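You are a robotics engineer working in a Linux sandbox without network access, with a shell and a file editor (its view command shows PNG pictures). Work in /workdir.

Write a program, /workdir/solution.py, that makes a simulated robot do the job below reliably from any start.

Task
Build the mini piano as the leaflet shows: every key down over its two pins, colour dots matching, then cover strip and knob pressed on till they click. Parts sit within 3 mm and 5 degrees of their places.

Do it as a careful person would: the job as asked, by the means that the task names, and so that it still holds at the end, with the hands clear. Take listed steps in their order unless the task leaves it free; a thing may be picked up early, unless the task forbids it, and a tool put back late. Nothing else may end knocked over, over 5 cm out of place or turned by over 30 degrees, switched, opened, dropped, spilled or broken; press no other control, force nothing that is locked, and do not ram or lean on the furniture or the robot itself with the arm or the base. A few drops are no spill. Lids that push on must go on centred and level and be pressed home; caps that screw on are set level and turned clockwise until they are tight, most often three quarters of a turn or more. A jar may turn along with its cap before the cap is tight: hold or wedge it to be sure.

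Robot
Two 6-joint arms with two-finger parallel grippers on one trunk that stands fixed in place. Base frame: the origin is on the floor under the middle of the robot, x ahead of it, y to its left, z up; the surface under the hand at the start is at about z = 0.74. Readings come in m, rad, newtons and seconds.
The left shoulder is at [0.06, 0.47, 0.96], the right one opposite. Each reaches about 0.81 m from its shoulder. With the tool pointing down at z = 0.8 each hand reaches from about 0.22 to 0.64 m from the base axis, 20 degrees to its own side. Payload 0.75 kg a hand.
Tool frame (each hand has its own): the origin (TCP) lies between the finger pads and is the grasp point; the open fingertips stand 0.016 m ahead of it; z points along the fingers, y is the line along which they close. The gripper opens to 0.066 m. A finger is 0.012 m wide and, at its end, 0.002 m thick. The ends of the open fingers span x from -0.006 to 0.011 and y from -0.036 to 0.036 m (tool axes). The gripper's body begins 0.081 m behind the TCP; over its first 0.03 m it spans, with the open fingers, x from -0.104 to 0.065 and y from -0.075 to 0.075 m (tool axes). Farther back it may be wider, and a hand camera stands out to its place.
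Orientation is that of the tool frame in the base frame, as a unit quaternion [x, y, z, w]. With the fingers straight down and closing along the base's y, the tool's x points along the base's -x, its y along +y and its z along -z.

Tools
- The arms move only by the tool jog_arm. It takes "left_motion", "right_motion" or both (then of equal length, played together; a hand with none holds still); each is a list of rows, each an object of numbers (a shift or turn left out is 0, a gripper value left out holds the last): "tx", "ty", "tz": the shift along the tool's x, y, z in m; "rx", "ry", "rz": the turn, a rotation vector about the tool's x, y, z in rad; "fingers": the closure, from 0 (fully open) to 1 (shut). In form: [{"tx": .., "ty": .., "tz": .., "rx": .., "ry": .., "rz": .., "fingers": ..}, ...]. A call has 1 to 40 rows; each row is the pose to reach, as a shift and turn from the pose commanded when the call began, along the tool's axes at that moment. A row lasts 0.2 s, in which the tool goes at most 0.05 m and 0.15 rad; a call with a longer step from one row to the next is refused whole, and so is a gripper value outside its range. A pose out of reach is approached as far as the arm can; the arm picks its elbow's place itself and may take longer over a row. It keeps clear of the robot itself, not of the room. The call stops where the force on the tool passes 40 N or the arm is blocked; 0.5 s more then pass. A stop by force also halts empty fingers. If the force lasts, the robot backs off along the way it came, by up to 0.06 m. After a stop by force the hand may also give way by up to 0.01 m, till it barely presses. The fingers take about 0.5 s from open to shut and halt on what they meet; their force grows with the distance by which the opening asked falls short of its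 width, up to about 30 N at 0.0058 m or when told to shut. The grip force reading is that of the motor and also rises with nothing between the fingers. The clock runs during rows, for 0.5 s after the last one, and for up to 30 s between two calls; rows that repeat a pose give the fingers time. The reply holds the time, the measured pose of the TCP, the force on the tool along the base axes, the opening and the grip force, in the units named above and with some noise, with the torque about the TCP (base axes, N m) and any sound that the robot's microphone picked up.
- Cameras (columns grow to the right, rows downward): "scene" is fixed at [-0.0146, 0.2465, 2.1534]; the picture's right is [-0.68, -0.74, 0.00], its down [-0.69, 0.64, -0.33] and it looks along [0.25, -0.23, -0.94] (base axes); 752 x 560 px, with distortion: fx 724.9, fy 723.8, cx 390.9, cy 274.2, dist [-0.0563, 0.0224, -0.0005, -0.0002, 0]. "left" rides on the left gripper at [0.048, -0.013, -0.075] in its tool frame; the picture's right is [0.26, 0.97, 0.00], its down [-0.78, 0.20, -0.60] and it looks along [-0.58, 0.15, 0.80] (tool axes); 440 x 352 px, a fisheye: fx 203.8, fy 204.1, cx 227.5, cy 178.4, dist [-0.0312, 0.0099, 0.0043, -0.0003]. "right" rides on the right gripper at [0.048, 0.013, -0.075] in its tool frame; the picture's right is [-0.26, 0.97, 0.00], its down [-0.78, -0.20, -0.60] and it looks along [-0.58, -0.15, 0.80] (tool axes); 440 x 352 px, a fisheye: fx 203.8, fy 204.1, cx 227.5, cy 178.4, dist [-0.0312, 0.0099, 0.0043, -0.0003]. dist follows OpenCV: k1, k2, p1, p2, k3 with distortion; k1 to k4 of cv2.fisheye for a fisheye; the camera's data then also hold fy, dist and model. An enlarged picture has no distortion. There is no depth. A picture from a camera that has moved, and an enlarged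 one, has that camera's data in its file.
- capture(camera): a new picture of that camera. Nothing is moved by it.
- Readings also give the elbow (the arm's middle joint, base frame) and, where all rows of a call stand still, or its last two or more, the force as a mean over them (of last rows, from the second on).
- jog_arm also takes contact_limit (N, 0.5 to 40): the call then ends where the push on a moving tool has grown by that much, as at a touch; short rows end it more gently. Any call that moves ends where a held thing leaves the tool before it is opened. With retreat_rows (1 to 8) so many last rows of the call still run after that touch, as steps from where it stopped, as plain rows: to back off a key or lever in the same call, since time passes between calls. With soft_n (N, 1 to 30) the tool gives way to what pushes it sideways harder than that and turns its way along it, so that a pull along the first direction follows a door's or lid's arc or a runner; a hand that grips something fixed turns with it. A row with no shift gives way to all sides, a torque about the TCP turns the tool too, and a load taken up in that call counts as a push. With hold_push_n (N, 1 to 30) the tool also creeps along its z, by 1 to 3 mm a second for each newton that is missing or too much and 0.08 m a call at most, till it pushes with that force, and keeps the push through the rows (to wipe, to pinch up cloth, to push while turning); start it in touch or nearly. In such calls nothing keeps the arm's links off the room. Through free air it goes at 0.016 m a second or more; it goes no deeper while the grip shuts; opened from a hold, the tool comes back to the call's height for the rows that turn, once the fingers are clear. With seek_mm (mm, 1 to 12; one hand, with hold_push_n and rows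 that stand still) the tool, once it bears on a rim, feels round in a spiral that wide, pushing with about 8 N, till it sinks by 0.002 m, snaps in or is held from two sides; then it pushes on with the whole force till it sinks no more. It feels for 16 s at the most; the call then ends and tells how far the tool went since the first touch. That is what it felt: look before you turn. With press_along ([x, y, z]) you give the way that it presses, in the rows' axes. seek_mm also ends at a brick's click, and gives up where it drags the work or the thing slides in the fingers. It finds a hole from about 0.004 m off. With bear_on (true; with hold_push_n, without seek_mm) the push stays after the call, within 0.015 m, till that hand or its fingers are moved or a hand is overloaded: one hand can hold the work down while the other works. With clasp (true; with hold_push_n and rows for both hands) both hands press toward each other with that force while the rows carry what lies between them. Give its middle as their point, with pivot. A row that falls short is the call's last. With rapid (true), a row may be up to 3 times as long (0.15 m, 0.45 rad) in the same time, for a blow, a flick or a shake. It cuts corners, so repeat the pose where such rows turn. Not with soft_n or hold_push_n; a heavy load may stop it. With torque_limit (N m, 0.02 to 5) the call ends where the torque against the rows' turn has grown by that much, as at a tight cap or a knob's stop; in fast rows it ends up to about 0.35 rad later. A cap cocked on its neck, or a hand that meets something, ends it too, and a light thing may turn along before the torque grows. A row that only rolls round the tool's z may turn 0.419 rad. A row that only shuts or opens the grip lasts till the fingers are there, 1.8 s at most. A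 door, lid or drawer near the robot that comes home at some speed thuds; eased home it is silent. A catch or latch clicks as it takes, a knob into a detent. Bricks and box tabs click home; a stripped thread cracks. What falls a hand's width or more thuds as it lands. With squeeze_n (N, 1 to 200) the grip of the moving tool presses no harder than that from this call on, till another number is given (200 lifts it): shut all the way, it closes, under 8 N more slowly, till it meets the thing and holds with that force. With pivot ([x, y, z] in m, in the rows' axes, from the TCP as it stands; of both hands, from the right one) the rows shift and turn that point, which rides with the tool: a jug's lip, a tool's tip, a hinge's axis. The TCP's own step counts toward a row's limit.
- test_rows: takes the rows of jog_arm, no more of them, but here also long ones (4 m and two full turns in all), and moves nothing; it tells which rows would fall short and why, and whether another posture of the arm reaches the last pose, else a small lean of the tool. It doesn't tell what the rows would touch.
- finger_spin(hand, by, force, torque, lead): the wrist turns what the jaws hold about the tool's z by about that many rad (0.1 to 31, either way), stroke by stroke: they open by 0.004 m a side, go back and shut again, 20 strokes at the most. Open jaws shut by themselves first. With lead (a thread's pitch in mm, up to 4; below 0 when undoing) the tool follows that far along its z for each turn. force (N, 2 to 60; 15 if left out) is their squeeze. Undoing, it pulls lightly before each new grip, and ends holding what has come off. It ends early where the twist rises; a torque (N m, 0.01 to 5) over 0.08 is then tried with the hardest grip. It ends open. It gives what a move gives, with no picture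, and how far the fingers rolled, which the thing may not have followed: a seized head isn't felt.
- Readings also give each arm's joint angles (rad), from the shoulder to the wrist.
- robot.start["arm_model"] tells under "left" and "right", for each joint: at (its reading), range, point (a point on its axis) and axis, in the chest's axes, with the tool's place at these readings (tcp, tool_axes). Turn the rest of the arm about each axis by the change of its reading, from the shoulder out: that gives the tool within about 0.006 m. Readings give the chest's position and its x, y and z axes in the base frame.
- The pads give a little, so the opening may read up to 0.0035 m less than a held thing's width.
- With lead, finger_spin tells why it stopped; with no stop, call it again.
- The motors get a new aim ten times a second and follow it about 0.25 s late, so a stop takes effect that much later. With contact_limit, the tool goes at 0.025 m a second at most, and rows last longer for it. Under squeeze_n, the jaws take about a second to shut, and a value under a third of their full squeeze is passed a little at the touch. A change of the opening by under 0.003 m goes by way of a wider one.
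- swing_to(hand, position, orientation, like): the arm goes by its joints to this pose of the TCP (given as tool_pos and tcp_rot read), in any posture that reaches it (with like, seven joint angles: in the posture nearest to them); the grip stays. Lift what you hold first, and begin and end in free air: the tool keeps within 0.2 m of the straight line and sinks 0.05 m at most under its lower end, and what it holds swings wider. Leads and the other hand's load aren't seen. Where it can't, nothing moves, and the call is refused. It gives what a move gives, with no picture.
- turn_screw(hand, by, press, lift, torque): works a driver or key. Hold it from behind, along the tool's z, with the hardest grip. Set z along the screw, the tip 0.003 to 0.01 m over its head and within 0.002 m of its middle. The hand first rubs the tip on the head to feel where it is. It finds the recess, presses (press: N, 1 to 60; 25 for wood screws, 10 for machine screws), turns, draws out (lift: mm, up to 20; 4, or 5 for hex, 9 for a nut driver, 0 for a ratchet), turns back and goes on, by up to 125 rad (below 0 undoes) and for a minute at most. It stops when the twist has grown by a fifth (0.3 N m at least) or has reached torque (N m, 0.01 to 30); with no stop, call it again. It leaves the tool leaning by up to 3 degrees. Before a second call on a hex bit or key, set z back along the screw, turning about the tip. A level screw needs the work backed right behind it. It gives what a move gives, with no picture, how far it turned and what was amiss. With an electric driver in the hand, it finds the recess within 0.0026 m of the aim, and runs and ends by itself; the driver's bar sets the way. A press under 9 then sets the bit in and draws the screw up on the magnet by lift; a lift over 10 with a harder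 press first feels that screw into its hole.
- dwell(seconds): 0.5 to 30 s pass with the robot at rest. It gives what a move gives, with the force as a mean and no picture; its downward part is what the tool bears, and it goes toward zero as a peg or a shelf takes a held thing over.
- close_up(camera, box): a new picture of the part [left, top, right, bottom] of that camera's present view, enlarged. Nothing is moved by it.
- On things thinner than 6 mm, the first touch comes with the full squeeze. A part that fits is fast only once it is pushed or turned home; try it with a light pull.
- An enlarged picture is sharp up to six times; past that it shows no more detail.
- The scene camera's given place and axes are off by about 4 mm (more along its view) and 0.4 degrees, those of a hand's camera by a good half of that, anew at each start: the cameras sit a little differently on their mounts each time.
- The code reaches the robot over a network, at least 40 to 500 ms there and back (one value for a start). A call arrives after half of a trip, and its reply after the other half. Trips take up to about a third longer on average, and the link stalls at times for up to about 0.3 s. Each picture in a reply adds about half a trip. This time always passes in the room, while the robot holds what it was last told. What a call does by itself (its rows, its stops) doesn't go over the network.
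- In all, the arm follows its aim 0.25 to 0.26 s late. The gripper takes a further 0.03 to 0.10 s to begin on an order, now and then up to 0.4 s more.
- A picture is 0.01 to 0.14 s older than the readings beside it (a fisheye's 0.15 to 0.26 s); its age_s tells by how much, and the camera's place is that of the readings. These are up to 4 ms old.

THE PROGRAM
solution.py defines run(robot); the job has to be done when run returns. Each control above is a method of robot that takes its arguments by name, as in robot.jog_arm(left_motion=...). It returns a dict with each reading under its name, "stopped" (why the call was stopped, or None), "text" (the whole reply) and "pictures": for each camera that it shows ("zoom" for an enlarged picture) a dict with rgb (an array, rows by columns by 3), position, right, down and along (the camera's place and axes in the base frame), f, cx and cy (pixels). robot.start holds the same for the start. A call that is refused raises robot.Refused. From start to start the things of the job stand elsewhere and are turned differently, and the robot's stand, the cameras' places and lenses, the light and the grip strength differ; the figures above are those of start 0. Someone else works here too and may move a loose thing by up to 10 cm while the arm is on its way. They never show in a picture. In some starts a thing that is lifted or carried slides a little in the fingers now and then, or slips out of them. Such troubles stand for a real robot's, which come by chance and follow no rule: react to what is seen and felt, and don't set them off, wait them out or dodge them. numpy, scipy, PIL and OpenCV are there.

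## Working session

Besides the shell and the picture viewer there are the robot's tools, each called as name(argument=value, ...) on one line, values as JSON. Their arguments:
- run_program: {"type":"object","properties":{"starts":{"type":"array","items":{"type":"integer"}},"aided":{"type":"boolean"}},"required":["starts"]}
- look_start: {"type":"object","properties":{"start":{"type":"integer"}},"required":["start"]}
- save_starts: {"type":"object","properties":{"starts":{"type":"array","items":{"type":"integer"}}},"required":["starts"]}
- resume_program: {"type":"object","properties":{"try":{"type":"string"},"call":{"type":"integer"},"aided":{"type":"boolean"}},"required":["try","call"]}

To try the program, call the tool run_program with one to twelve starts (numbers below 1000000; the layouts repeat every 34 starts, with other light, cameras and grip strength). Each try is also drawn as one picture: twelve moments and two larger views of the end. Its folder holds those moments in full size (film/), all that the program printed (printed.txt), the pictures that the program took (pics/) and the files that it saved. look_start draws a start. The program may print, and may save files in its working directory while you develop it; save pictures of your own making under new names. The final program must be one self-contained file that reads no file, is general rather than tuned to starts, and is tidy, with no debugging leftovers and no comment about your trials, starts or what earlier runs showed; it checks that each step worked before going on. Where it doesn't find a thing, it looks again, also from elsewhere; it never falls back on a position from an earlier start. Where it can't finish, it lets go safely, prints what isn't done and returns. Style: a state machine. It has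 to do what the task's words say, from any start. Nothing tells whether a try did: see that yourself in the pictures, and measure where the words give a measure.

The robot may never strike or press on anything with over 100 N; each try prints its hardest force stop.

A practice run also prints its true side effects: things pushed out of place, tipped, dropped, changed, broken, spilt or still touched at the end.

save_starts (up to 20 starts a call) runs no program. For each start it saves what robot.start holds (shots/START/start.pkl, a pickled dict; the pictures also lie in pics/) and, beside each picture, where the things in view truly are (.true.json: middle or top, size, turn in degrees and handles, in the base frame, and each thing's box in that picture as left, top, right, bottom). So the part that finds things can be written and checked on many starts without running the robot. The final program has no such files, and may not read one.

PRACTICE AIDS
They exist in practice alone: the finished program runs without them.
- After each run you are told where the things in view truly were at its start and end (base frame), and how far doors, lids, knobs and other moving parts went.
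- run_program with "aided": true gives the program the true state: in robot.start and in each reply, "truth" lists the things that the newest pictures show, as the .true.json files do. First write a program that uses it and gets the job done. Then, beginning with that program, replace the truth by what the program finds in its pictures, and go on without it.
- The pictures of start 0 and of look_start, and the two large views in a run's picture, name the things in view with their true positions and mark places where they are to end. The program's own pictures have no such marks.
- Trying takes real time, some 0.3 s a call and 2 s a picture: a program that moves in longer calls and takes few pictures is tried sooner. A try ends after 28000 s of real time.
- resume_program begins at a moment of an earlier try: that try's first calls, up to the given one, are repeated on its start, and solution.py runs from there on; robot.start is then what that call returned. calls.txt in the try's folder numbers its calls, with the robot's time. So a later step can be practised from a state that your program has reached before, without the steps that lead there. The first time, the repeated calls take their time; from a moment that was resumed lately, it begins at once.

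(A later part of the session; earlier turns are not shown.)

```bash
cd /workdir && cat src/55_bench.py src/60_planner.py
```

```text
# ---------------------------------------------------------------- the table and what is in the way

FRAME_MIDDLE = np.array([-56.5, 15.0, 20.0]) * MM
FRAME_BLOCKS = [(-137, 24, -112, 142, 0, 26), (-137, 24, 95, 142, 0, 46), (-137, 24, -112, -95, 0, 46),
                (-106, 24, -96, 96, 0, 36), (-3, 3, -96, 96, 0, 42), (1, 7, 101, 107, 0, 56),
                (1, 7, -107, -101, 0, 56), (-92, -86, 116, 122, 0, 57)]
BASE_PLATE_X, BASE_PLATE_HEIGHT = 0.178, 0.07
FINGER_POINTS = np.array([(x * (5 + 0.33 * up), side * (0.01 + out * (2 + 0.48 * up)), -up)
                          for up in (0, 8, 18, 32, 45, 56, 66) for x in (-1, 0, 1)
                          for side in (-1, 1) for out in (0, 1) if out or up < 40]) * MM
CAMERA_OUTLINE = [(65, -110), (64, -85), (47, -85), (-43, -93), (-60, -100), (-76, -102), (-92, -103), (-109, -105),
                  (-117, -121), (-124, -137), (-82, -166)]
BODY_POINTS = np.array([(x, y, -86) for x in (-28, 2, 33) for y in np.linspace(-79, 79, 9) if x != 2 or abs(y) > 60]
                       + [(x, y, z) for x, z in CAMERA_OUTLINE for y in (-30, -10, 10, 30)]
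                       + rectangle(-50, 50, -50, 50, -200)) * MM


def hand_points(opening):
    """Points on the outside of the hand, from between its fingertips."""
    return np.r_[FINGER_POINTS + np.sign(FINGER_POINTS) * (0, opening / 2, 0), BODY_POINTS]


def spread_out(T, points):
    """The x, y and z of many points at many poses."""
    rows = np.moveaxis(T[..., :3, :], -2, 0)
    flat = rows.reshape(-1, 4).astype(np.float32) @ np.c_[points, np.ones(len(points))].T.astype(np.float32)
    return flat.reshape(rows.shape[:-1] + (len(points),))


def cells(x, y):
    return tuple(np.clip((value - float(corner)) / CELL + 0.5, 0, size - 1).astype(np.int32)
                 for value, corner, size in zip((x, y), MAP_CORNER, MAP_SIZE))


def footprint(corners):
    mask = np.zeros(MAP_SIZE, np.uint8)
    cv2.fillConvexPoly(mask, cv2.convexHull(np.stack(cells(*corners.T[:2])[::-1], -1)), 1)
    return mask > 0


def disc(width):
    return cv2.getStructuringElement(cv2.MORPH_ELLIPSE, (round(width / CELL) | 1,) * 2)


def grown(image, by):
    return cv2.dilate(image.astype(np.float32), disc(2 * by))


def clearance(heights, T, points):
    """How far the lowest of the points, at each pose, stays over a map of heights."""
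    batches = (spread_out(some, points) for some in np.array_split(T.reshape(-1, 4, 4), len(T) // 4000 + 1))
    return np.concatenate([(z - heights[cells(x, y)]).min(-1) for x, y, z in batches]) - TABLE_Z


class Bench:
    """What is known of the table: the frame, the parts, what else stands up, and where it is bare.

    All beyond `right_end`, the least y at which the table is known to go on, is taken for wall.
    """

    def __init__(self):
        self.parts = make_parts()
        self.frame, self.empty_frame = None, frame_shape()
        self.fixed = np.where(MAP_XY[..., 0] < BASE_PLATE_X - 5 * MM, BASE_PLATE_HEIGHT, 0.0)
        self.seen, self.bare = np.zeros(MAP_SIZE, bool), np.zeros(MAP_SIZE, bool)
        self.false_spots = []
        self.right_end = -0.58

    def frame_corners(self):
        return apply(self.frame, np.array(sum(box(*FRAME_BLOCKS[0]), [])) * MM)

    def piano(self, without=None):
        """The frame's shape with the parts fitted so far."""
        shape = self.empty_frame
        for part in self.parts:
            if part.placed and part is not without:
                shape = shape.join(part.shape, part.seat, 0.3)
        return shape

    def crowded_side(self, part):
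        """For a white key with just one white neighbour, the sign of y on that side; else zero."""
        keys = [key for key in self.parts if isinstance(key, WhiteKey)]
        return sum(part.index - key.index for key in keys
                   if part in keys and key.placed and abs(part.index - key.index) == 1)

    def missing(self):
        return [part for part in self.parts if not part.placed]

    def unfound(self):
        return [part for part in self.missing() if part.pose is None]

    def due(self):
        """The parts of the leaflet's next step."""
        return [part for part in self.missing() if part.step == self.missing()[0].step]

    def bare_without(self, part):
        """The bare table once a part, and its shadow, are gone."""
        return self.bare | (grown(footprint(apply(part.pose, part.corners)), 0.015) > 0) & (self.fixed == 0)

    def without(self, part):
        bench = copy(self)
        bench.parts, bench.bare = [other for other in self.parts if other is not part], self.bare_without(part)
        return bench

    def heights(self, without=None, frame=True, margin=2.5 * MM):
        things = [apply(part.pose, part.corners) for part in self.missing()
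                  if part is not without and part.pose is not None]
        if frame and self.frame is not None:
            things += [apply(self.frame, np.array(sum(box(*block), [])) * MM) for block in FRAME_BLOCKS]
            things += [apply(self.frame @ part.seat, part.corners) for part in self.parts if part.placed]
        heights = np.where(MAP_XY[..., 1] < self.right_end, 1.0, self.fixed)
        for corners in things:
            np.maximum(heights, corners[:, 2].max() - TABLE_Z, out=heights, where=footprint(corners))
        return grown(heights, margin)
# ---------------------------------------------------------------- choosing arms, grips and spots

HOVER = 0.06
RELAY_COST, DETOUR_COST = 3.0, 7.0
MOST_HANDLINGS = 9


def meets_base(arm, q):
    """Whether the robot would refuse postures: it keeps the open hand off its base plate."""
    T = arm.shoulder @ forward(q) @ TCP_TO_TIP
    near = T[..., 0, 3] < BASE_PLATE_X + 0.16
    points = hand_points(FULL_OPENING)
    x, _, z = spread_out(T[near], points)
    needed = np.select([points[:, 0] < -0.1, points[:, 0] > 0.06], [25 * MM, 19 * MM], 1 * MM)
    near[near] = np.any(np.maximum(x - BASE_PLATE_X, z - TABLE_Z - BASE_PLATE_HEIGHT) < needed, -1)
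    return near


def strain(arm, T):
    """How awkward it is for an arm to come down to poses; infinite where it cannot."""
    cost = np.full(T.shape[:-2], np.inf)
    wrist = T[..., :3, 3] - T[..., :3, 2] * (WRIST_TO_TCP + TCP_TO_TIP[2, 3])
    near = np.linalg.norm(wrist - arm.shoulder[:3, 3], axis=-1) < 0.63
    low, high = arm.solve(T[near]), arm.solve(shift(z=HOVER) @ T[near])
    able = arm.allows(low, 1) & arm.allows(high, 1)
    able[able] = ~meets_base(arm, low[able])
    over = lambda value, easy, span: np.maximum(0, (value - easy) / span) ** 2
    cost[near] = np.where(able, over(-high[:, 2], -0.95, 0.4) + over(-low[:, 4], -0.55, 0.3)
                          + over(np.abs(low[:, 5]), 2.75, 0.25), np.inf)
    return cost


def grip_costs(arm, part, where, grips, heights):
    """For each of the part's poses and each grip: the least cost over its symmetries, and the tip's pose."""
    T = where[..., None, None, :, :] @ (part.turns @ grips['tip'][:, None])
    cost = strain(arm, T) + grips['cost'][:, None]
    for opening in np.unique(grips['opening']):
        able = np.isfinite(cost) & (grips['opening'] == opening)[:, None]
        room = clearance(heights, T[able], hand_points(opening))
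        cost[able] += np.where(room > 1 * MM, np.maximum(0, 1 - room / (4 * MM)), np.inf)
    best = cost.argmin(-1)[..., None]
    return np.take_along_axis(cost, best, -1)[..., 0], np.take_along_axis(T, best[..., None, None], -3)[..., 0, :, :]


class Plan:
    """An arm brings a part from `source` to `goal`. The `way` is 'seat', 'relay' or 'drag'."""

    def __init__(self, cost, way, arm, part, grip, take, put):
        self.cost, self.way, self.arm, self.part = cost, way, arm, part
        self.grip, self.opening = grip['tip'].copy(), grip['opening']
        self.source, self.goal = take @ inverse(self.grip), put @ inverse(self.grip)


def seat_costs(bench, arm, part, grips):
    cost, T = grip_costs(arm, part, bench.frame @ part.seat, grips, bench.heights(part, frame=False))
    poor_view = isinstance(part, BlackKey) & (grips['tip'][:, 0, 0] < 0)
    return 2 * cost - grips['cost'] + 0.7 * poor_view, T


def direct_plans(bench, arms, part):
    for arm in arms:
        take_cost, take = grip_costs(arm, part, part.pose, part.grips, bench.heights(part))
        put_cost, put = seat_costs(bench, arm, part, part.grips)
        best = np.argmin(take_cost + put_cost)
        yield Plan(take_cost[best] + put_cost[best], 'seat', arm, part, part.grips[best], take[best], put[best])


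def spare_room(bench, part, spots):
    """How much bare table there is round the part at each of the poses."""
    free = bench.bare_without(part) & (bench.heights(part, margin=0) == 0)
    room = cv2.distanceTransform(free.astype(np.uint8), cv2.DIST_L2, 5) * CELL
    ends = (part.length - part.width) / 2 + 4 * MM
    axis = part.middle + np.linspace(-ends, ends, 9)[:, None] * (1, 0, 0)
    return room[cells(*spread_out(spots, axis)[:2])].min(-1) - part.width / 2


def onward_costs(bench, arms, part, spots):
    """The cost of getting the part from each of the spots to its seat."""
    heights = bench.heights(part)
    return np.min([(grip_costs(arm, part, spots, part.grips, heights)[0]
                    + np.minimum(seat_costs(bench, arm, part, part.grips)[0], DETOUR_COST)).min(-1)
                   for arm in arms], 0)


class Relay:
    """Free spots on the table, off points to `avoid`, from which a part can go on for less than `most_cost`."""

    def __init__(self, bench, arms, part, most_cost=np.inf, avoid=()):
        self.part, self.heights = part, bench.heights(part)
        x, y = bench.frame[:2, 3]
        yaws = np.arange(24 // len(part.turns)) * np.pi / 12
        spots = upright(*grid(np.arange(0.22, x + 0.17, 0.018), y + np.arange(-0.33, 0.45, 0.018), yaws).T)
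        for point in avoid:
            spots = spots[np.linalg.norm(spots[:, :2, 3] - point[:2], axis=1) > 0.16]
        spots = spots @ shift(*-part.middle[:2])
        room = spare_room(bench, part, spots)
        spots, room = spots[room > 9 * MM], room[room > 9 * MM]
        costs = onward_costs(bench, arms, part, spots)
        worthwhile = costs < most_cost
        self.spots, self.costs = spots[worthwhile], (costs + np.maximum(0, 2 - room / (10 * MM)))[worthwhile]

    def plans(self, arm, grips, take, take_cost):
        """The best plan, if any, for an arm that takes the part with one of the grips."""
        if len(grips) and len(self.spots):
            put_cost, put = grip_costs(arm, self.part, self.spots, grips, self.heights)
            way = np.linalg.norm(put[..., :3, 3] - take[:, :3, 3], axis=-1)
            cost = RELAY_COST + self.costs[:, None] + put_cost - grips['cost'] + take_cost + 2 * way
            spot, grip = np.unravel_index(cost.argmin(), cost.shape)
            yield Plan(cost[spot, grip], 'relay', arm, self.part, grips[grip], take[grip], put[spot, grip])


def relay_plans(arms, relay):
    part = relay.part
    for arm in arms:
        cost, take = grip_costs(arm, part, part.pose, part.spare_grips, relay.heights)
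        kinds = (part.spare_grips['tip'][:, 0, [0, 2, 3]] / (9, 0.4, 0.06) + (0.5, 0, 0)).round()
        order = np.argsort(cost)[:np.isfinite(cost).sum()]
        few = order[np.sort(np.unique(kinds[order], axis=0, return_index=True)[1])[:12]]
        yield from relay.plans(arm, part.spare_grips[few], take[few], cost[few])


def drag_plans(bench, arms, part):
    """Plans that slide a flat part, under the open fingertips, out of a place where it cannot be gripped."""
    y, yaw, lean = grid(np.array([-0.3, 0, 0.3]) * part.width, [-np.pi / 2, np.pi / 2], np.arange(-2, 3) / 4).T
    grips = np.zeros(len(y), GRIP)
    grips['tip'] = hand_down(np.c_[0 * y, y, part.height + 5.2 * MM * np.abs(lean)], yaw, lean)
    grips['opening'], grips['cost'] = FULL_OPENING, np.abs(lean) + 30 * np.abs(y)
    moves = grid(np.arange(-0.08, 0.081, 0.004), np.arange(-0.2, 0.21, 0.025), [-0.16, -0.08, 0, 0.08, 0.16])
    path = upright(*np.moveaxis(np.r_[part.pose[:2, 3], yaw_of(part.pose)] + moves * [[[0.6]], [[1]]], -1, 0))
    free = (spare_room(bench, part, path) > [[0], [5 * MM]]).all(0)
    spots = path[1, free]
    onward = np.max([onward_costs(bench, arms, part, shift(x * MM) @ spots) for x in (-4, -2, 0, 2, 4)], 0)
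    onward += np.linalg.norm(moves[free] * (10, 10, 3), axis=1)
    for arm in arms if free.any() else ():
        take_cost, take = grip_costs(arm, part, part.pose, grips, bench.heights(part))
        grip = take_cost.argmin()
        put = spots @ inverse(part.pose) @ take[grip]
        cost = RELAY_COST + 1 + take_cost[grip] + onward + strain(arm, put)
        yield Plan(cost.min(), 'drag', arm, part, grips[grip], take[grip], put[cost.argmin()])


def cheapest(plans):
    return min((plan for plan in plans if np.isfinite(plan.cost)), key=lambda plan: plan.cost, default=None)


def next_plan(bench, arms, parts):
    """A plan for one of the parts; those that can go straight to their seats come first."""
    direct = [list(direct_plans(bench, arms, part)) for part in parts]
    for plan in filter(None, map(cheapest, direct)):
        if plan.cost < RELAY_COST + 1:
            return plan
    for part, plans in zip(parts, direct):
        plans += relay_plans(arms, Relay(bench, arms, part, onward_costs(bench, arms, part, part.pose[None])[0] - 1))
        if isinstance(part, Cover):
            plans += drag_plans(bench, arms, part)
        if cheapest(plans):
            return cheapest(plans)
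    return None


def clearing_plans(bench, arms, parts):
    """Plans that take another loose part out of the way, where that opens a way for one of the parts."""
    for other in bench.missing():
        if other.pose is not None and other.handlings < MOST_HANDLINGS:
            freed = next_plan(bench.without(other), arms, [part for part in parts if part is not other])
            if freed is not None:
                avoid = [apply(T, freed.part.middle) for T in (freed.source, freed.goal)]
                yield from relay_plans(arms, Relay(bench, arms, other, avoid=avoid))
```

```bash
cd /workdir && cat src/80_builder.py
```

```text
# ---------------------------------------------------------------- the job

PARKING = {'left': (0.3, 0.48, 1.0), 'right': (0.3, -0.48, 1.0)}
ASIDE = (0.3, -0.2, 1.03)
SQUEEZE, FIRM_SQUEEZE = 20, 30
EMPTY_OPENING = 5 * MM
AT_REST = np.array([0.0015, 0.0015, 0.001, 0.005, 0.005, 0.012])
IN_HAND = np.array([0.0006, 0.0004, 0.0004, 0.004, 0.004, 0.005])
SLIDE = np.array([0.012, 0.001, 0.007, 0, 0.32, 0.04])
SEATED = np.array([0.0006, 0.0006, 0.0008, 0.01, 0.008, 0.006])
ASKEW = np.array([0.004, 0.004, 0.011, 0, 0.16, 0.04])
PIN_PLAY, SEAT_PLAY = 2.2 * MM, np.array([3, 3, 6]) * MM
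LEAST_SHARE = 0.35
FRAME_SLACK = (0.001, 0.001, 0.001, 0.004, 0.004, 0.004)
PART_SLACK = (0.003, 0.003, 0.002, 0.03, 0.03, 0.03)
MOST_TROUBLES, MOST_SURVEYS, MOST_TRIMS = 30, 3, 24


def squared_up(held, grip):
    """How a part will sit once the fingers have shut on it, and by how much it may be turned from that.

    The pads centre it and turn it square, but a slanted grip may also jam as it is.
    """
    turn_to = lambda tip: np.cross((0, 1, 0), tip[:3, 1] * np.sign(tip[1, 1]))
    tip, slant = inverse(held), turn_to(grip) / 2
    middle = shift(tip[0, 3], grip[1, 3], tip[2, 3])
    return held @ shift(*tip[:3, 3]) @ pose(turn_matrix(turn_to(tip) - slant)) @ inverse(middle), np.abs(slant)


class Builder:
    """The state machine. Each state returns the next one; Trouble leads to `recover`."""

    def __init__(self, robot):
        self.robot, self.bench = robot, Bench()
        self.arms = [Arm(robot, 'right'), Arm(robot, 'left')]
        self.out = self.arms[::-1]
        self.arm = self.plan = self.part = None
        self.taken = self.gripped = self.held = self.part_here = self.frame_here = self.seat = None
        self.mapped = False
        self.troubles = self.vain_surveys = self.failed_to_put = 0

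    def run(self):
        state = self.survey
        while state is not None:
            try:
                state = state()
            except (Trouble, self.robot.Refused) as trouble:
                print('Trouble in %s: %s' % (state.__name__, trouble))
                self.troubles += 1
                if state == self.finish:
                    break
                state = self.recover if self.troubles < MOST_TROUBLES else self.finish
        undone = [part.name for part in self.bench.missing()]
        print('Not fitted: %s.' % ', '.join(undone) if undone else 'The piano is built.')

    # ---- helpers

    def park(self, but=None):
        for arm in [arm for arm in self.out if arm is not but]:
            travel(self.bench, arm, hand_down(PARKING[arm.side], np.pi), exact=False, opening=FULL_OPENING)
            self.out.remove(arm)

    def go(self, arm, T, **how):
        """Takes one hand out over the table, with the other parked."""
        self.park(but=arm)
        self.arm, self.out = arm, [arm]
        if self.held is None:
            travel(self.bench, arm, T, opening=FULL_OPENING, **how)
        else:
            travel(self.bench, arm, T, self.part, self.held, **how)

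    def scene_survey(self):
        view = View(self.robot.capture(camera='scene')['pictures']['scene'])
        enlarge = lambda box: View(self.robot.close_up(camera='scene', box=box)['pictures']['zoom'])
        covers = [planes @ view.T for arm in self.arms for planes in arm.link_solids()]
        return Survey(self.bench, view, view.T, covers, enlarge)

    def hand_survey(self, arm, view=None):
        return Survey(self.bench, view or arm.look(), arm.camera(), arm.finger_solids())

    def looks(self):
        """Surveys of the table from one place after another."""
        bench, right = self.bench, self.arms[0]
        self.park()
        yield self.scene_survey()
        self.go(right, hand_down(ASIDE, np.pi), exact=False)
        yield self.scene_survey()
        if bench.frame is None:
            yield self.hand_survey(right)
            return
        points = bench.frame[:3, 3] + grid([-0.15, 0.07], [-0.4, -0.2, 0, 0.2, 0.4], [0])
        points[:, 0] = np.maximum(points[:, 0], BASE_PLATE_X + 0.09)
        seen = cv2.blur(bench.seen.astype(np.float32), (80, 80))[cells(*points.T[:2])]
        for point in points[np.lexsort((points[:, 1], (seen + 0.25).round()))]:
            arm = self.arms[int(point[1] > bench.frame[1, 3] + 0.1)]
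            self.calibrate(arm)
            T, cost = viewpoints(bench, arm, point, 0.28)
            if np.isfinite(cost.min()):
                self.go(arm, T[np.argmin(cost + np.abs(wrap(yaw_of(T) - yaw_of(arm.tip()))) / 4)])
                yield self.hand_survey(arm)

    def calibrate(self, arm):
        """Finds the arm's fingertips and errors from four unlike views of the frame."""
        if arm.calibrated:
            return
        bench, views, fits = self.bench, [], []
        T, cost = viewpoints(bench, arm, apply(bench.frame, FRAME_MIDDLE), 0.21)
        postures = np.nan_to_num(arm.solve(T))
        cost += np.abs(postures[:, 5]) / 4
        for _ in range(7):
            best = cost.argmin()
            self.go(arm, T[best])
            views.append(arm.look())
            guess = inverse(arm.camera()) @ bench.frame
            fit = search(views[-1], bench.piano(), guess, (0, 0, 0, 0.17, 0.17, 0.14), [0.02] * 3 + [0.1] * 3,
                         arm.finger_solids(), inverse(guess)[:3, 3], (8, 5, 3, 2, 2))
            if fit.share > 0.55:
                fits.append((arm.q, fit))
            if len(views) >= 4 and arm.find_fingertips(views) and len(fits) >= 4:
                break
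            cost += 2.5 * np.exp(-(((postures - postures[best])[:, 3:] / (0.6, 0.8, 1.3)) ** 2).sum(1))
        if len(fits) < 2:
            bench.frame = None
            raise Trouble('the %s hand does not see the frame' % arm.side)
        for q, fit in fits:
            arm.calibrate(q, fit, bench.frame, FRAME_SLACK)
        arm.calibrated = True

    def sight(self, view, span):
        """Fits the part at rest, within `span` of where it was last seen."""
        arm, to_camera = self.arm, inverse(self.arm.camera())
        covers = arm.finger_solids() + self.bench.empty_frame.solids_at(to_camera @ self.bench.frame)
        ranges = span * np.array([1, 1, 0.4, 0, 0, 0 if isinstance(self.part, Knob) else 7])
        return search(view, self.part.shape, to_camera @ self.part_here, ranges, AT_REST + ranges / 2, covers)

    def follow_part(self):
        fit = self.sight(self.arm.look(), 0)
        if fit.share < 0.4:
            raise Trouble('the %s is not under the hand' % self.part.name)
        self.part_here = self.arm.camera() @ fit.T

    def follow_load(self, view, play=np.zeros(6)):
        """Measures how the part sits in the fingers: as when it was gripped, unless it has plainly slid."""
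        arm, shape = self.arm, self.part.shape
        if arm.opening < EMPTY_OPENING:
            raise Trouble('the %s is not in the fingers' % self.part.name)
        guess, covers, tip = inverse(arm.mount) @ self.gripped, arm.finger_solids(), inverse(self.gripped)[:3, 3]
        fit = search(view, shape, guess, play, IN_HAND + play / 2, covers, tip)
        slid = search(view, shape, guess, SLIDE + play, IN_HAND + (SLIDE + play) / 2.5, covers, tip)
        if slid.share > 0.55 and refutes(view, shape, slid, fit, covers):
            print('The %s has slid in the fingers.' % self.part.name)
            fit, self.gripped = slid, arm.mount @ slid.T
        self.held = arm.mount @ fit.T if fit.share > LEAST_SHARE else self.gripped
        return fit

    def follow_frame(self, view, covers, span=0.0, without=None):
        arm = self.arm
        fit = search(view, self.bench.piano(without), inverse(arm.camera()) @ self.frame_here,
                     (span, span, span / 3, 0, 0, 4 * span), [0.002 + span / 4] * 3 + [0.01 + span] * 3,
                     arm.finger_solids() + covers)
        if fit.share > 0.45:
            self.frame_here = arm.camera() @ fit.T
        return fit

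    def hole_errors(self, seat, span=0.0):
        """Where the held part's holes stand from their places, along the frame's axes."""
        view = self.arm.look()
        load = self.follow_load(view)
        if load.share <= LEAST_SHARE:
            raise Trouble('the %s is not to be seen in the fingers' % self.part.name)
        covers = self.part.shape.solids_at(load.T)
        if all(self.follow_frame(view, covers, wide).share <= 0.45 for wide in (span, span + 0.012)):
            return None
        return apply(inverse(self.frame_here) @ self.arm.tip() @ self.held - seat, self.part.holes)

    def fitted_pose(self, span):
        """The pose in the frame of the part just fitted: on its seat, unless it plainly stands askew."""
        shape, view = self.part.shape, self.arm.look()
        frame = self.follow_frame(view, shape.solids_at(inverse(self.arm.camera()) @ self.frame_here @ self.seat), span)
        covers = self.arm.finger_solids() + self.bench.piano().solids_at(frame.T)
        fit = search(view, shape, frame.T @ self.seat, np.zeros(6), SEATED, covers)
        askew = search(view, shape, frame.T @ self.seat @ shift(z=0.009), ASKEW, SEATED + ASKEW / 1.5, covers)
        fit = askew if refutes(view, shape, askew, fit, covers) else fit
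        return inverse(frame.T) @ fit.T if min(fit.share, frame.share) > 0.4 else None

    def let_go(self):
        arm = self.arm
        arm.set_fingers(min(FULL_OPENING, arm.opening + 6 * MM))
        self.held, self.failed_to_put = None, 0
        arm.move_joints(arm.raised(arm.q, 0.035), pace=0.008, exact=False, free=False)
        arm.move_joints(arm.raised(arm.q, 0.025), opening=FULL_OPENING)

    # ---- states

    def survey(self):
        """Looks until the frame and all loose parts are found."""
        bench = self.bench
        for look in self.looks():
            if bench.frame is not None or look.find_frame():
                if not self.mapped:
                    look.map_surroundings()
                    self.mapped = True
                look.find_parts()
                if not bench.unfound():
                    return self.choose
        bench.false_spots.clear()
        self.vain_surveys += 1
        return self.choose

    def choose(self):
        """Picks the next part, the arm and the grip."""
        bench = self.bench
        if not bench.missing():
            return self.finish
        parts = [part for part in bench.due() if part.pose is not None and part.handlings < MOST_HANDLINGS]
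        parts.sort(key=lambda part: part is not self.part)
        self.plan = None
        if parts and bench.frame is not None:
            self.plan = next_plan(bench, self.arms, parts) or cheapest(clearing_plans(bench, self.arms, parts))
        if self.plan is None:
            for part in bench.due():
                part.pose = None
            self.vain_surveys += bool(parts)
            return self.survey if self.vain_surveys < MOST_SURVEYS else self.finish
        if not self.plan.arm.calibrated:
            self.calibrate(self.plan.arm)
            return self.choose
        self.part = self.plan.part
        self.part.pose = self.plan.source
        self.part.handlings += 1
        print('%s: %s arm, %s' % (self.part.name, self.plan.arm.side, self.plan.way))
        return self.approach

    def approach(self):
        """Hovers over the part and makes sure that it is there."""
        arm, part, bench = self.plan.arm, self.part, self.bench
        self.go(arm, shift(z=HOVER) @ part.pose @ self.plan.grip)
        self.part_here, view = part.pose, arm.look()
        fit = self.sight(view, 0.016)
        if fit.share < 0.55:
            spot, part.pose = apply(part.pose, part.middle), None
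            self.hand_survey(arm, view).find_parts()
            if part.pose is not None:
                return self.choose
            bench.false_spots.append(spot)
            return self.survey
        off = twist_between(part.pose @ shift(*part.middle), arm.camera() @ fit.T @ shift(*part.middle))
        if np.hypot(*off[:2]) > 0.012 or abs(off[5]) > 0.1:
            part.pose = level(arm.camera() @ fit.T)
            return self.choose
        arm.calibrate(arm.q, fit, part.pose, PART_SLACK)
        self.part_here = arm.camera() @ fit.T
        return self.drag if self.plan.way == 'drag' else self.grasp

    def grasp(self):
        """Comes down on the part, grips it and lifts it."""
        arm, part, plan = self.arm, self.part, self.plan
        arm.move(shift(z=part.height - plan.grip[2, 3] + 0.012) @ self.part_here @ plan.grip, opening=plan.opening)
        self.follow_part()
        for tries in range(6):
            arm.move(self.part_here @ plan.grip, pace=0.006, free=False, insist=True)
            self.follow_part()
            off = (inverse(self.part_here) @ arm.tip() - plan.grip)[:3, 3]
            if np.all(np.abs(off) < (np.array([3, 2.5, 1.3]) + 0.2 * tries) * MM):
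                break
        if not -3 * MM < off[2] < 3.5 * MM:
            raise Trouble('the fingers do not get down round the %s' % part.name)
        held = inverse(arm.tip()) @ self.part_here
        arm.set_fingers(0, squeeze_n=FIRM_SQUEEZE if part.clicks else SQUEEZE)
        if arm.opening < EMPTY_OPENING:
            raise Trouble('the fingers missed the %s' % part.name)
        self.held, slant = squared_up(held, plan.grip)
        self.gripped = self.held
        outward = BASE_PLATE_X + 0.015 - apply(self.part_here, part.corners)[:, 0].min()
        if outward > 0:
            arm.move(shift(z=6 * MM) @ arm.tip(), pace=0.006, exact=False, free=False)
            arm.move(shift(x=outward) @ arm.tip(), pace=0.008, free=False)
        self.taken = arm.q
        arm.move_joints(arm.raised(arm.q, HOVER), pace=0.012)
        self.bench.bare = self.bench.bare_without(part)
        self.follow_load(arm.look(), np.r_[np.array([1, 1.5, 1]) * MM + 0.006 * slant.sum(), slant])
        self.gripped = self.held
        return self.line_up if plan.way == 'seat' else self.set_down

    def drag(self):
        """Slides the part along the table under the fingertips."""
        arm, part, plan = self.arm, self.part, self.plan
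        start = self.part_here @ plan.grip
        arm.move(shift(z=0.012) @ start)
        self.follow_part()
        start, end = self.part_here @ plan.grip, plan.goal @ inverse(part.pose) @ self.part_here @ plan.grip
        arm.move(shift(z=-5 * MM) @ start, pace=0.004, free=False)
        steps = int(np.linalg.norm(end[:3, 3] - start[:3, 3]) / 0.04) + 1
        for step in range(1, steps + 1):
            arm.move(shift(z=-5 * MM) @ nudge(start, twist_between(start, end) * step / steps), pace=0.005, free=False)
        arm.move_joints(arm.raised(arm.q, HOVER), pace=0.012)
        part.pose = plan.goal
        return self.check_spot

    def can_reach(self, goal):
        T = goal @ inverse(self.held)
        return np.all(self.arm.allows(self.arm.solve(np.array([T, shift(z=HOVER) @ T])), 0.3))

    def set_down(self):
        """Puts the held part on a free spot of the table."""
        arm, part, bench = self.arm, self.part, self.bench
        grips = np.array([(inverse(self.held), arm.opening + 8 * MM, 0)], GRIP)
        goal = self.plan.goal
        if self.plan.way != 'relay' or np.isinf(grip_costs(arm, part, goal, grips, bench.heights(part))[0][0]):
            plan = cheapest(Relay(bench, self.arms, part).plans(arm, grips, arm.tip()[None], 0))
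            if plan is None:
                return self.put_back
            goal = plan.goal
        self.go(arm, shift(z=HOVER) @ goal @ inverse(self.held))
        self.follow_load(arm.look())
        arm.move(shift(z=0.012) @ goal @ inverse(self.held), pace=0.015)
        arm.move(shift(z=-2 * MM) @ goal @ inverse(self.held), pace=0.005, free=False)
        part.pose = level(arm.tip() @ self.held)
        self.let_go()
        return self.check_spot

    def put_back(self):
        """Returns the held part to where it was taken."""
        arm = self.arm
        self.go(arm, arm.tip(arm.raised(self.taken, HOVER)))
        arm.move_joints(self.taken, pace=0.006, free=False)
        self.part.pose = level(arm.tip() @ self.held)
        self.let_go()
        return self.check_spot

    def check_spot(self):
        """Notes where a part has come to lie."""
        self.part_here = self.part.pose
        fit = self.sight(self.arm.look(), 0.012)
        self.part.pose = level(self.arm.camera() @ fit.T) if fit.share > 0.55 else None
        return self.survey if self.part.pose is None else self.choose

    def line_up(self):
        """Brings the held part over its seat, and finds the frame there."""
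        arm, part, bench = self.arm, self.part, self.bench
        seats = [turn for turn in part.seat @ part.turns if self.can_reach(bench.frame @ turn)]
        if not seats:
            return self.set_down
        self.seat = min(seats, key=lambda seat: abs(wrap(yaw_of(bench.frame @ seat) - yaw_of(self.plan.goal))))
        self.frame_here = bench.frame
        self.go(arm, shift(z=HOVER) @ bench.frame @ self.seat @ inverse(self.held))
        if self.hole_errors(self.seat, 0.008) is None:
            return self.find_frame_again
        off = twist_between(bench.frame @ shift(*FRAME_MIDDLE), self.frame_here @ shift(*FRAME_MIDDLE))
        if np.hypot(*off[:2]) > 8 * MM or abs(off[5]) > 0.04:
            bench.frame = level(self.frame_here)
        return self.lower

    def find_frame_again(self):
        """Draws the load back and looks for the frame from above."""
        arm = self.arm
        self.troubles += 1
        arm.move_joints(arm.raised(arm.q, 0.04), exact=False)
        for aside in (0.3, 0.3):
            arm.move_joints(arm.q + (aside * np.sign(arm.shoulder[1, 3]), 0, 0, 0, 0, 0), exact=False)
            if self.scene_survey().find_frame():
                return self.line_up if self.troubles < MOST_TROUBLES else self.set_down
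        return self.set_down

    def lower(self):
        """Lowers the part over its pins, lining it up at each stage; where it catches, it goes back a stage.

        A white key's head is aimed a little away from the neighbour that it may land on.
        """
        arm, part, crowded = self.arm, self.part, self.bench.crowded_side(self.part)
        stage, tries, aim = 0, 0, -0.5 * MM * crowded
        for _ in range(MOST_TRIMS):
            gripped, seat = self.gripped, self.seat @ pose(about(2, -aim / part.length))
            fingertips = apply(inverse(self.held), rectangle(-0.005, 0.005, -part.width / 2, part.width / 2, 0))
            lowest = max(part.stages[-1], part.guard + 1 * MM - fingertips[:, 2].min())
            height = max(part.stages[stage], lowest)
            arm.trim(self.frame_here @ shift(z=height) @ seat @ inverse(self.held), apply(self.held, part.holes),
                     pace=0.005 if stage else 0.012, free=stage == 0, insist=True)
            errors = self.hole_errors(seat)
            if errors is None:
                raise Trouble('the frame is not to be seen under the %s' % part.name)
            aside, down = np.abs(errors[:, :2]).max(), stage == 0 or errors[:, 2].max() < height + 3 * MM
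            lined_up = down and aside < (0.75 + 0.15 * tries) * MM
            on_pins = aside < PIN_PLAY and np.all(errors[:, 2] < part.engaged)
            if stage and (on_pins or lined_up and height < lowest + 2 * MM):
                return self.press if part.clicks else self.release
            if lined_up:
                stage, tries = stage + 1, 0
            elif stage and (aside > PIN_PLAY or tries > 2 * down or self.gripped is not gripped):
                if isinstance(part, WhiteKey) and not down and errors[1, 2] < KEY_HEIGHT + 2 * MM:
                    aim = np.clip(aim - 0.5 * MM * (crowded or np.sign(errors[1, 1])), -1.2 * MM, 1.2 * MM)
                stage, tries = stage - 1, 0
            else:
                tries += 1
        raise Trouble('the %s does not go over its pins' % part.name)

    def press(self):
        """Presses the part on, a little more each time, till it clicks."""
        arm, part = self.arm, self.part
        T = self.frame_here @ self.seat @ inverse(self.held)
        arm.clicked = False
        for depth in (1, 3, 5, 7, 9, 12):
            arm.move(shift(z=-depth * MM) @ T, pace=0.004, free=False)
            if arm.clicked:
                arm.move(T, pace=0.004, free=False)
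                return self.release
        raise Trouble('the %s does not click' % part.name)

    def release(self):
        self.let_go()
        return self.check_seat

    def check_seat(self):
        """Sees whether the part is down on its seat; in doubt, also from the side."""
        arm, part = self.arm, self.part
        part.pose = None
        for aside in (0, 0.16, -0.32):
            if aside:
                arm.move_joints(arm.q + (aside * np.sign(arm.shoulder[1, 3]), 0, 0, 0, 0, 0))
            fitted = self.fitted_pose(0.008 if aside else 0.004)
            if fitted is not None and np.all(np.abs(apply(fitted - self.seat, part.holes)) < SEAT_PLAY):
                part.placed, self.vain_surveys = True, 0
                return self.choose
            if fitted is not None:
                part.pose, self.part_here = self.bench.frame @ fitted, self.frame_here @ fitted
        print('The %s is not down on its seat.' % part.name)
        part.handlings += 1
        if part.pose is None or part.handlings > MOST_HANDLINGS:
            part.pose = None
            return self.survey
        return self.grasp

    def recover(self):
        """Rises clear, then puts down what is still held, or takes stock anew."""
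        arm = self.arm
        if arm is None or arm not in self.out:
            return self.survey
        if self.plan is not None:
            self.plan.part.distrust(self.plan.grip)
        if self.held is not None:
            rise = np.clip(TABLE_Z + 0.12 - arm.tip()[2, 3], 0.01, 0.06)
            arm.move_joints(arm.raised(arm.q, rise), pace=0.01, free=False)
            if arm.opening > EMPTY_OPENING:
                self.failed_to_put += 1
                return self.put_back if self.failed_to_put > 2 else self.set_down
        self.let_go()
        if self.part is not None and not self.part.placed:
            self.part.pose = None
        return self.survey

    def finish(self):
        """Lets go of anything still held, on the table, and takes the hands clear."""
        if self.held is not None:
            self.put_back()
        self.park()


def run(robot):
    Builder(robot).run()
```

```bash
cd /workdir && cat src/35_parts.py src/65_survey.py src/70_moves.py; cat tmp/plan5.py
```

```text
# ---------------------------------------------------------------- parts

GRIP = np.dtype([('tip', float, (4, 4)), ('opening', float), ('cost', float)])
FINGER_PLAY = 12.0
KEY_LEANS = [-0.42, -0.28, -0.12, 0.12, 0.28, 0.42]
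WIDE_LEANS = [-0.95, -0.8, -0.68, -0.55] + KEY_LEANS + [0.55, 0.68]
SLANTS = grid([-0.42, -0.28, -0.14, 0, 0.14, 0.28, 0.42], [-0.45, -0.25, 0, 0.25, 0.45])


def place_mm(x, y, z):
    return shift(x * MM, y * MM, z * MM)


def grips_along(places, y, width, top, leans, floor=9.0, slants=((0, 0),)):
    """Grips across a part that lies along x, in millimetres, with the fingertips down to `floor`.

    A slant rolls the hand about the part's length and skews it about the upright, to reach farther.
    """
    x, yaw, lean, slant = grid(places, (0, np.pi), leans, np.arange(len(slants))).T
    roll, skew = np.array(slants, float)[slant.astype(int)].T
    opening = width + FINGER_PLAY + 12 * np.abs(skew) + 1.5 * (top - floor - 4) * np.abs(roll)
    z = floor + 5.2 * np.abs(lean) + (opening / 2 - 4) * np.abs(roll)
    grips = np.zeros(len(x), GRIP)
    grips['tip'] = pose(about(2, skew) @ about(0, roll), np.c_[x, np.full_like(x, y), z] * MM) @ hand_down(
        (0, 0, 0), yaw, lean)
    grips['opening'] = opening * MM
    grips['cost'] = 2 * lean ** 2 + 5 * np.abs(roll) + 5 * np.abs(skew)
    return grips


class Part:
    """A loose part.

    `seat` is its place in the frame, `holes` what must meet the pins, `turns` its symmetry.
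    `grips` serve to fit it, `spare_grips` only to move it on the table.
    `stages` are the heights over its seat at which it is lined up on the way down, `engaged` those under
    which its holes are on their pins, and `guard` that under which its neighbours leave the fingertips no room.
    """

    turns = np.eye(4)[None]
    clicks = False
    guard = 0.0

    def __init__(self, name, step, shape, seat, holes, bounds, grips, spare_grips):
        self.name, self.step, self.shape, self.seat = name, step, shape, seat
        self.holes = np.array(holes, float) * MM
        self.corners = np.array(sum(box(*bounds), [])) * MM
        self.middle = self.corners.mean(0)
        self.length, self.width, self.height = np.ptp(self.corners, axis=0)
        self.grips, self.spare_grips = grips, np.concatenate(spare_grips)
        self.spare_grips['cost'] += 12 * np.abs(self.spare_grips['tip'][:, 0, 3] - self.middle[0])
        self.pose, self.placed, self.handlings = None, False, 0

    def distrust(self, tip):
        """Makes grips like a failed one dearer."""
        for grips in (self.grips, self.spare_grips):
            grips['cost'] += 1.5 * np.exp(-(((grips['tip'] - tip)[:, :3] / (0.4, 0.4, 0.4, 0.03)) ** 2).sum((1, 2)))


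class BlackKey(Part):
    stages, engaged = np.array([27, 13, 2]) * MM, np.array([16, 6.5]) * MM

    def __init__(self, slot):
        super().__init__('black key', 0, black_shape(), place_mm(0, SLOT_Y[slot], RAIL_Z),
                         [(0, 0, 0), (-65, 0, 0)], (-82, 12, -6, 6, 0, 27),
                         grips_along([-45], 0, 12, 27, KEY_LEANS),
                         [grips_along([-74, -60, -45, -28], 0, 12, 27, WIDE_LEANS, 6, SLANTS),
                          grips_along([-68, -50, -30], 0, 12, 27, WIDE_LEANS, 17, grid([-0.14, 0, 0.14], [0])),
                          grips_along([-10, 4], 0, 12, 16, WIDE_LEANS, 4, SLANTS)])


class WhiteKey(Part):
    stages, engaged = np.array([31, 18.5, 9]) * MM, np.array([18, 13.5]) * MM

    def __init__(self, index):
        y, head, tail = head_offset(index), 23.5 - KEY_GAP, SLOT_WIDTH[WHITE_SLOTS[index]] - KEY_GAP
        super().__init__(list(DOTS)[index] + ' key', 1 if index < 3 else 2, white_shape(index),
                         place_mm(0, SLOT_Y[WHITE_SLOTS[index]], RAIL_Z), [(0, 0, 0), (-103, y, 0)],
                         (-123, 12, y - head / 2, y + head / 2, 0, KEY_HEIGHT),
                         grips_along([-94], y, head, 16, KEY_LEANS),
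                         [grips_along([-114, -94], y, head, 16, WIDE_LEANS, 4, SLANTS),
                          grips_along([-62, -42, -20, 3], 0, tail, 16, WIDE_LEANS, 4, SLANTS)])
        self.index = index
        self.guard = (CHEEK_Z - RAIL_Z if index in (0, 7) else KEY_HEIGHT) * MM


class Cover(Part):
    stages, engaged = np.array([22, 13, 5]) * MM, 8 * MM
    turns = pose(about(2, [0, np.pi]))
    clicks = True

    def __init__(self):
        super().__init__('cover strip', 3, cover_shape(),
                         place_mm(STUDS[0][0], 0, CHEEK_Z - COVER_LIP) @ pose(about(2, np.pi / 2)),
                         [(y, 0, COVER_LIP) for _, y in STUDS], (-112, 112, -21, 21, 0, 18),
                         grips_along([0], 0, 42, 18, [-0.3, -0.15, 0, 0.15, 0.3], 9.5),
                         [grips_along([-60, -30, 0, 30, 60], 0, 42, 18, WIDE_LEANS, 4, grid([-0.2, 0, 0.2], [0]))])


class Knob(Part):
    stages, engaged = np.array([22, 14, 7]) * MM, 9.5 * MM
    turns = pose(about(2, np.arange(16) * np.pi / 8))
    clicks = True

    def __init__(self):
        super().__init__('knob', 4, knob_shape(), place_mm(*SHAFT, CHEEK_Z), [(0, 0, 0)], (-11, 11, -11, 11, 0, 18),
                         grips_along([0], 0, 22, 18, KEY_LEANS + [0], 8),
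                         [grips_along([0], 0, 22, 18, WIDE_LEANS, 5)])


def make_parts():
    """The parts in the leaflet's order."""
    return [BlackKey(slot) for slot in BLACK_SLOTS] + [WhiteKey(i) for i in range(8)] + [Cover(), Knob()]
# ---------------------------------------------------------------- taking stock of the table

HALF_TURNS = np.arange(24) * np.pi / 24
FRAME_PATTERN = ([(-78, 78, 81, 126), (-78, 78, -126, -111), (72, 80, -110, 80)], [(-55, 30, -95, 65)],
                 [(-78, 78, 140, 150), (-78, 78, -150, -140), (94, 104, -120, 120)])
ON_TABLE = (0.01, 0.01, 0.001, 0.004, 0.004, 0.1)
NEAR_TABLE = (0.01, 0.01, 0.004, 0.008, 0.008, 0.1)
SAME, FLIP = np.eye(4), pose(about(2, np.pi))


def level(T):
    return upright(*T[:2, 3], yaw_of(T))


def large_patches(mask, area):
    count, labels, stats, _ = cv2.connectedComponentsWithStats(mask.astype(np.uint8))
    return [labels == i for i in range(1, count) if stats[i, cv2.CC_STAT_AREA] * CELL ** 2 > area]


class Survey:
    """Finds things in one picture. `enlarge`, if given, makes a closer picture of a box of it."""

    def __init__(self, bench, view, camera, covers, enlarge=None):
        self.bench, self.view, self.camera, self.covers, self.enlarge = bench, view, camera, covers, enlarge
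        self.top = TopView(view, camera, 15 * MM, covers)

    def closer(self, point):
        """The best picture to be had of a point, and that camera's pose."""
        if self.enlarge is None:
            return self.view, self.camera
        local = apply(inverse(self.camera), point)
        half = np.array([0.26, 0.195]) * self.view.f[0] / np.linalg.norm(local)
        middle = np.clip(self.view.pixels(local), half, self.view.size - 1 - half)
        view = self.enlarge(np.r_[middle - half, middle + half].round().astype(int).tolist())
        return view, view.T

    def measure(self, view, camera, shape, poses, span=12 * MM):
        """The share and the pose of the best fit near any of the poses."""
        covers = [planes @ inverse(self.camera) @ camera for planes in self.covers]
        spread = ON_TABLE if self.enlarge else NEAR_TABLE
        fit = best_of(search(view, shape, inverse(camera) @ T, (span, span, 0, 0, 0, 0.1), spread, covers)
                      for T in poses)
        in_sight = len(seen_edges(view, shape, fit.T)[0])
        return fit.share * min(1, 1.8 * fit.count / (in_sight + 1)), level(camera @ fit.T)

    def find_frame(self):
        red = TopView(self.view, self.camera, 40 * MM, self.covers).red()
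        for spot in islice(peaks(red, FRAME_PATTERN, np.arange(48) * np.pi / 24, 0.25, (100, 100)), 3):
            share, T = self.measure(*self.closer(spot[:3, 3]), self.bench.piano(),
                                    [spot @ shift(*-FRAME_MIDDLE[:2])], 0.015)
            if share > 0.5:
                self.bench.frame = T
                return True
        return False

    def table(self):
        """The bare table round the frame."""
        wide = cv2.morphologyEx((self.top.bare & (self.bench.fixed == 0)).astype(np.uint8), cv2.MORPH_OPEN, disc(0.015))
        patches = [patch for patch in large_patches(wide, 0.002) if MAP_XY[patch, 0].max() > self.bench.frame[0, 3] - 0.12]
        return np.any(patches + [footprint(self.bench.frame_corners())], 0)

    def map_surroundings(self):
        """Enters the walls to the right and behind, and the leaflets that lean back on the table."""
        top, bench = self.top, self.bench
        table = MAP_XY[self.table()]
        walls = (MAP_XY[..., 1] < table[:, 1].min()) | (MAP_XY[..., 0] > table[:, 0].max())
        bench.fixed = np.maximum(bench.fixed, 1.0 * (walls & top.seen))
        bench.right_end = min(bench.right_end, table[:, 1].min() + 0.01)
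        paper = ((top.light > 0.25) & (top.tint < 0.3) & top.seen & ~walls).astype(np.float32)
        for patch in large_patches(cv2.blur(paper, (24, 24)) > 0.42, 0.015):
            sheet = footprint(MAP_XY[patch])
            if not (sheet & footprint(bench.frame_corners())).any():
                behind = np.cumsum(sheet, 0) > 0
                bench.fixed = np.maximum(bench.fixed, np.minimum(0.26, 1.6 * CELL * np.cumsum(behind, 0)))

    def candidates(self, feature, pattern, yaws, least, apart, most):
        """Likely spots that lie in the open, and not where a part is already known to be."""
        bench = self.bench
        shut = (bench.fixed > BASE_PLATE_HEIGHT) | footprint(bench.frame_corners())
        shut |= np.linalg.norm(MAP_XY - bench.frame[:2, 3], axis=-1) > 0.65
        for part in bench.missing():
            if part.pose is not None:
                shut |= grown(footprint(apply(part.pose, part.corners)), 6 * MM) > 0
        border = grid(np.linspace(-1, 1, 9), (-1, 1), [0]) * (pattern[0][0][1], pattern[1][0][3], 0) * MM
        spots = islice(peaks(feature * ~shut, pattern, yaws, least, apart), 4 * most + 4)
        return islice((spot for spot in spots if self.top.bare[cells(*spread_out(spot, border)[:2])].mean() > 0.35
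                       and all(np.hypot(*(point - spot[:3, 3])[:2]) > 0.02 for point in bench.false_spots)), 2 * most + 2)

    def find_white_keys(self, wanted):
        top, found = self.top, []
        feature = np.maximum(top.white() * top.ramp(-top.tint, -0.4, -0.25),
                             top.ramp(top.tint, 0.2, 0.4) * (1 - top.red()))
        for spot in self.candidates(feature, bar_pattern(126, 11, 14), HALF_TURNS, 0.4, (100, 16), len(wanted)):
            view, camera = self.closer(spot[:3, 3])
            index, dot = read_dot(view, inverse(camera) @ spot)
            for key in [key for key in wanted if key.index == index]:
                T = spot @ shift(*dot[:2]) @ (FLIP if dot[0] > 0 else SAME) @ place_mm(109, -head_offset(index), 0)
                found.append((*self.measure(view, camera, key.shape, [T], 6 * MM), key))
            if sum(share > 0.7 for share, _, _ in found) >= len(wanted):
                break
        for share, T, key in sorted(found, key=lambda item: item[0]):
            if share > 0.55:
                key.pose = T

    def find_alike(self, wanted, feature, pattern, yaws, least, apart, poses, least_share):
        """Gives the best places found to parts of one kind, from left to right."""
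        part, found = wanted[0], []
        for spot in self.candidates(feature, pattern, yaws, least, apart, len(wanted)):
            found.append(self.measure(*self.closer(spot[:3, 3]), part.shape,
                                      [spot @ turn @ shift(*-part.middle[:2]) for turn in poses]))
            if sum(share > 0.8 for share, _ in found) >= len(wanted):
                break
        best = []
        for share, T in sorted(found, key=lambda item: -item[0]):
            if share > least_share and all(np.linalg.norm(apply(T - other, part.middle)) > 0.01 for other in best):
                best.append(T)
        for part, T in zip(wanted, sorted(best[:len(wanted)], key=lambda T: -T[1, 3])):
            part.pose = T

    def find_parts(self):
        top, bench = self.top, self.bench
        if self.enlarge:
            bench.seen |= top.seen
            bench.bare[top.seen] = self.table()[top.seen]
        else:
            bench.bare |= self.table() & top.seen & ~bench.seen
        unfound = lambda kind: [part for part in bench.unfound() if isinstance(part, kind)]
        if unfound(WhiteKey):
            self.find_white_keys(unfound(WhiteKey))
        if unfound(Cover):
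            self.find_alike(unfound(Cover), top.red(), bar_pattern(216, 30, 14), HALF_TURNS, 0.3, (150, 40), [SAME], 0.5)
        if unfound(Knob):
            self.find_alike(unfound(Knob), top.white(), bar_pattern(9, 9, 8), [0], 0.3, (20, 20), [SAME], 0.7)
        if unfound(BlackKey):
            self.find_alike(unfound(BlackKey), top.dark(), bar_pattern(88, 12, 14), HALF_TURNS, 0.12, (75, 20),
                            [SAME, FLIP], 0.7)
        for part in bench.missing():
            if part.pose is not None:
                bench.right_end = min(bench.right_end, apply(part.pose, part.corners)[:, 1].min() - 0.07)
# ---------------------------------------------------------------- getting about

LOOK_RAY = np.array([-np.sin(0.26), 0, np.cos(0.26)])
TRAVEL_ROOM = 0.025


def travel(bench, arm, T, load=None, held=None, **how):
    """Takes the hand to T over whatever is on the table, with a part `load` at pose `held` in it."""
    start, goal, points = arm.q, arm.posture(T), hand_points(FULL_OPENING)
    if load is not None:
        points = np.r_[points, apply(held, load.corners), apply(held, (load.corners + load.middle * (1, 0, 0)) / 2)]
    heights = bench.heights(load, margin=0.012)
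    room = lambda q: clearance(heights, arm.tip(q), points).min()
    needed = min(TRAVEL_ROOM, room(start), room(goal)) - 4 * MM
    up, down = arm.raised(start, 0.05), arm.raised(goal, 0.05)
    middle = (start + goal) / 2
    middle[1:5] = backward(hand_down((0.36, 0, -0.02), np.pi))[1:5]
    best, most = None, -np.inf
    for stops in ([], [up], [down], [up, down], [up, middle, down]):
        postures = [start] + stops + [goal]
        least = min(room(route(a, b, 0.02)) for a, b in zip(postures, postures[1:]))
        if least > most:
            best, most = stops, least
        if least > needed:
            break
    for q in best:
        arm.move_joints(q, exact=False, opening=how.get('opening'))
    arm.move_joints(goal, **how)


def viewpoints(bench, arm, point, nearest):
    """Poses from which the hand's camera has a point in plain view, and a cost for each."""
    yaw, lean, distance = grid(np.arange(16) * np.pi / 8, [-0.7, -0.5, -0.3, -0.1, 0.1, 0.3, 0.5],
                               nearest + np.array([0, 0.04, 0.09, 0.15])).T
    T = hand_down((0, 0, 0), yaw, lean)
    T[:, :3, 3] = point - (T[:, :3, :3] @ (arm.mount[:3, 3] + distance[:, None] * LOOK_RAY)[..., None])[..., 0]
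    q = arm.solve(T)
    able = arm.allows(q, 3) & (clearance(bench.heights(margin=0.035), T, hand_points(FULL_OPENING)) > 0.05)
    able &= T[:, 0, 3] > BASE_PLATE_X + 0.06
    steepness = -(T[:, :3, :3] @ LOOK_RAY)[:, 2]
    return T, np.where(able, 10 * (distance - nearest) + 3 * (1 - steepness), np.inf)
# planner with perturbed poses / arm errors / realistic bare map.  plan5.py seed starts...
import sys,time; sys.path.insert(0,'/workdir/dev')
from layouts import *
seed=int(sys.argv[1])
for s in map(int,sys.argv[2:]):
    rng=np.random.default_rng(seed*100+s)
    B=bench_of(s);R=Fake(load('shots/%d/start.pkl'%s));arms=[Arm(R,'right'),Arm(R,'left')];out=[];t0=time.time();n=0
    for a in arms: a.errors=rng.normal(size=9)*np.sqrt(np.diag(a.doubt))*.8
    cx,cy=B.frame[:2,3]-(.0565,-.015);X,Y=np.moveaxis(MAP_XY,-1,0)
    G=shift(*rng.normal(size=2)*.005);B.frame=G@B.frame
    for p in B.parts:
        if p.pose is None: p.placed=True
        else: p.pose=G@shift(*rng.normal(size=2)*.0015)@p.pose
    B.bare=(B.fixed==0)&(Y<cy+.42)&(X>cx-.21)&~(grown(footprint(B.frame_corners()),.01)>0)
    for p in B.missing(): B.bare&=~(grown(footprint(apply(p.pose,p.corners)),.007)>0)
    while B.missing():
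        due=[p for p in B.due() if p.handlings<5];due.sort(key=lambda p:-p.handlings)
        P=next_plan(B,arms,due) if due else None;c=''
        if P is None and due: P=cheapest(clearing_plans(B,arms,due));c='CLEAR-'
        if P is None: out.append('STUCK '+B.due()[0].name);B.due()[0].placed=True;continue
        p=P.part;p.handlings+=1;g=P.grip[:3,1];n+=1;B.bare=B.bare_without(p)
        if c or P.cost>5.5 or p.handlings>2: out.append(c+'%s%s:%s%.0f%s'%(P.arm.side[0].upper(),P.way[0],p.name[:3],P.cost,'/%.1f,%.1f'%(abs(g[2]),abs(g[0])) if abs(g[1])<.999 and P.way!='drag' else ''))
        if P.way=='seat': p.placed=True
        else: p.pose=shift(*rng.normal(size=2)*.002)@P.goal
    print(seed,s,n,'%.0fs'%(time.time()-t0),' '.join(out),flush=True)
```

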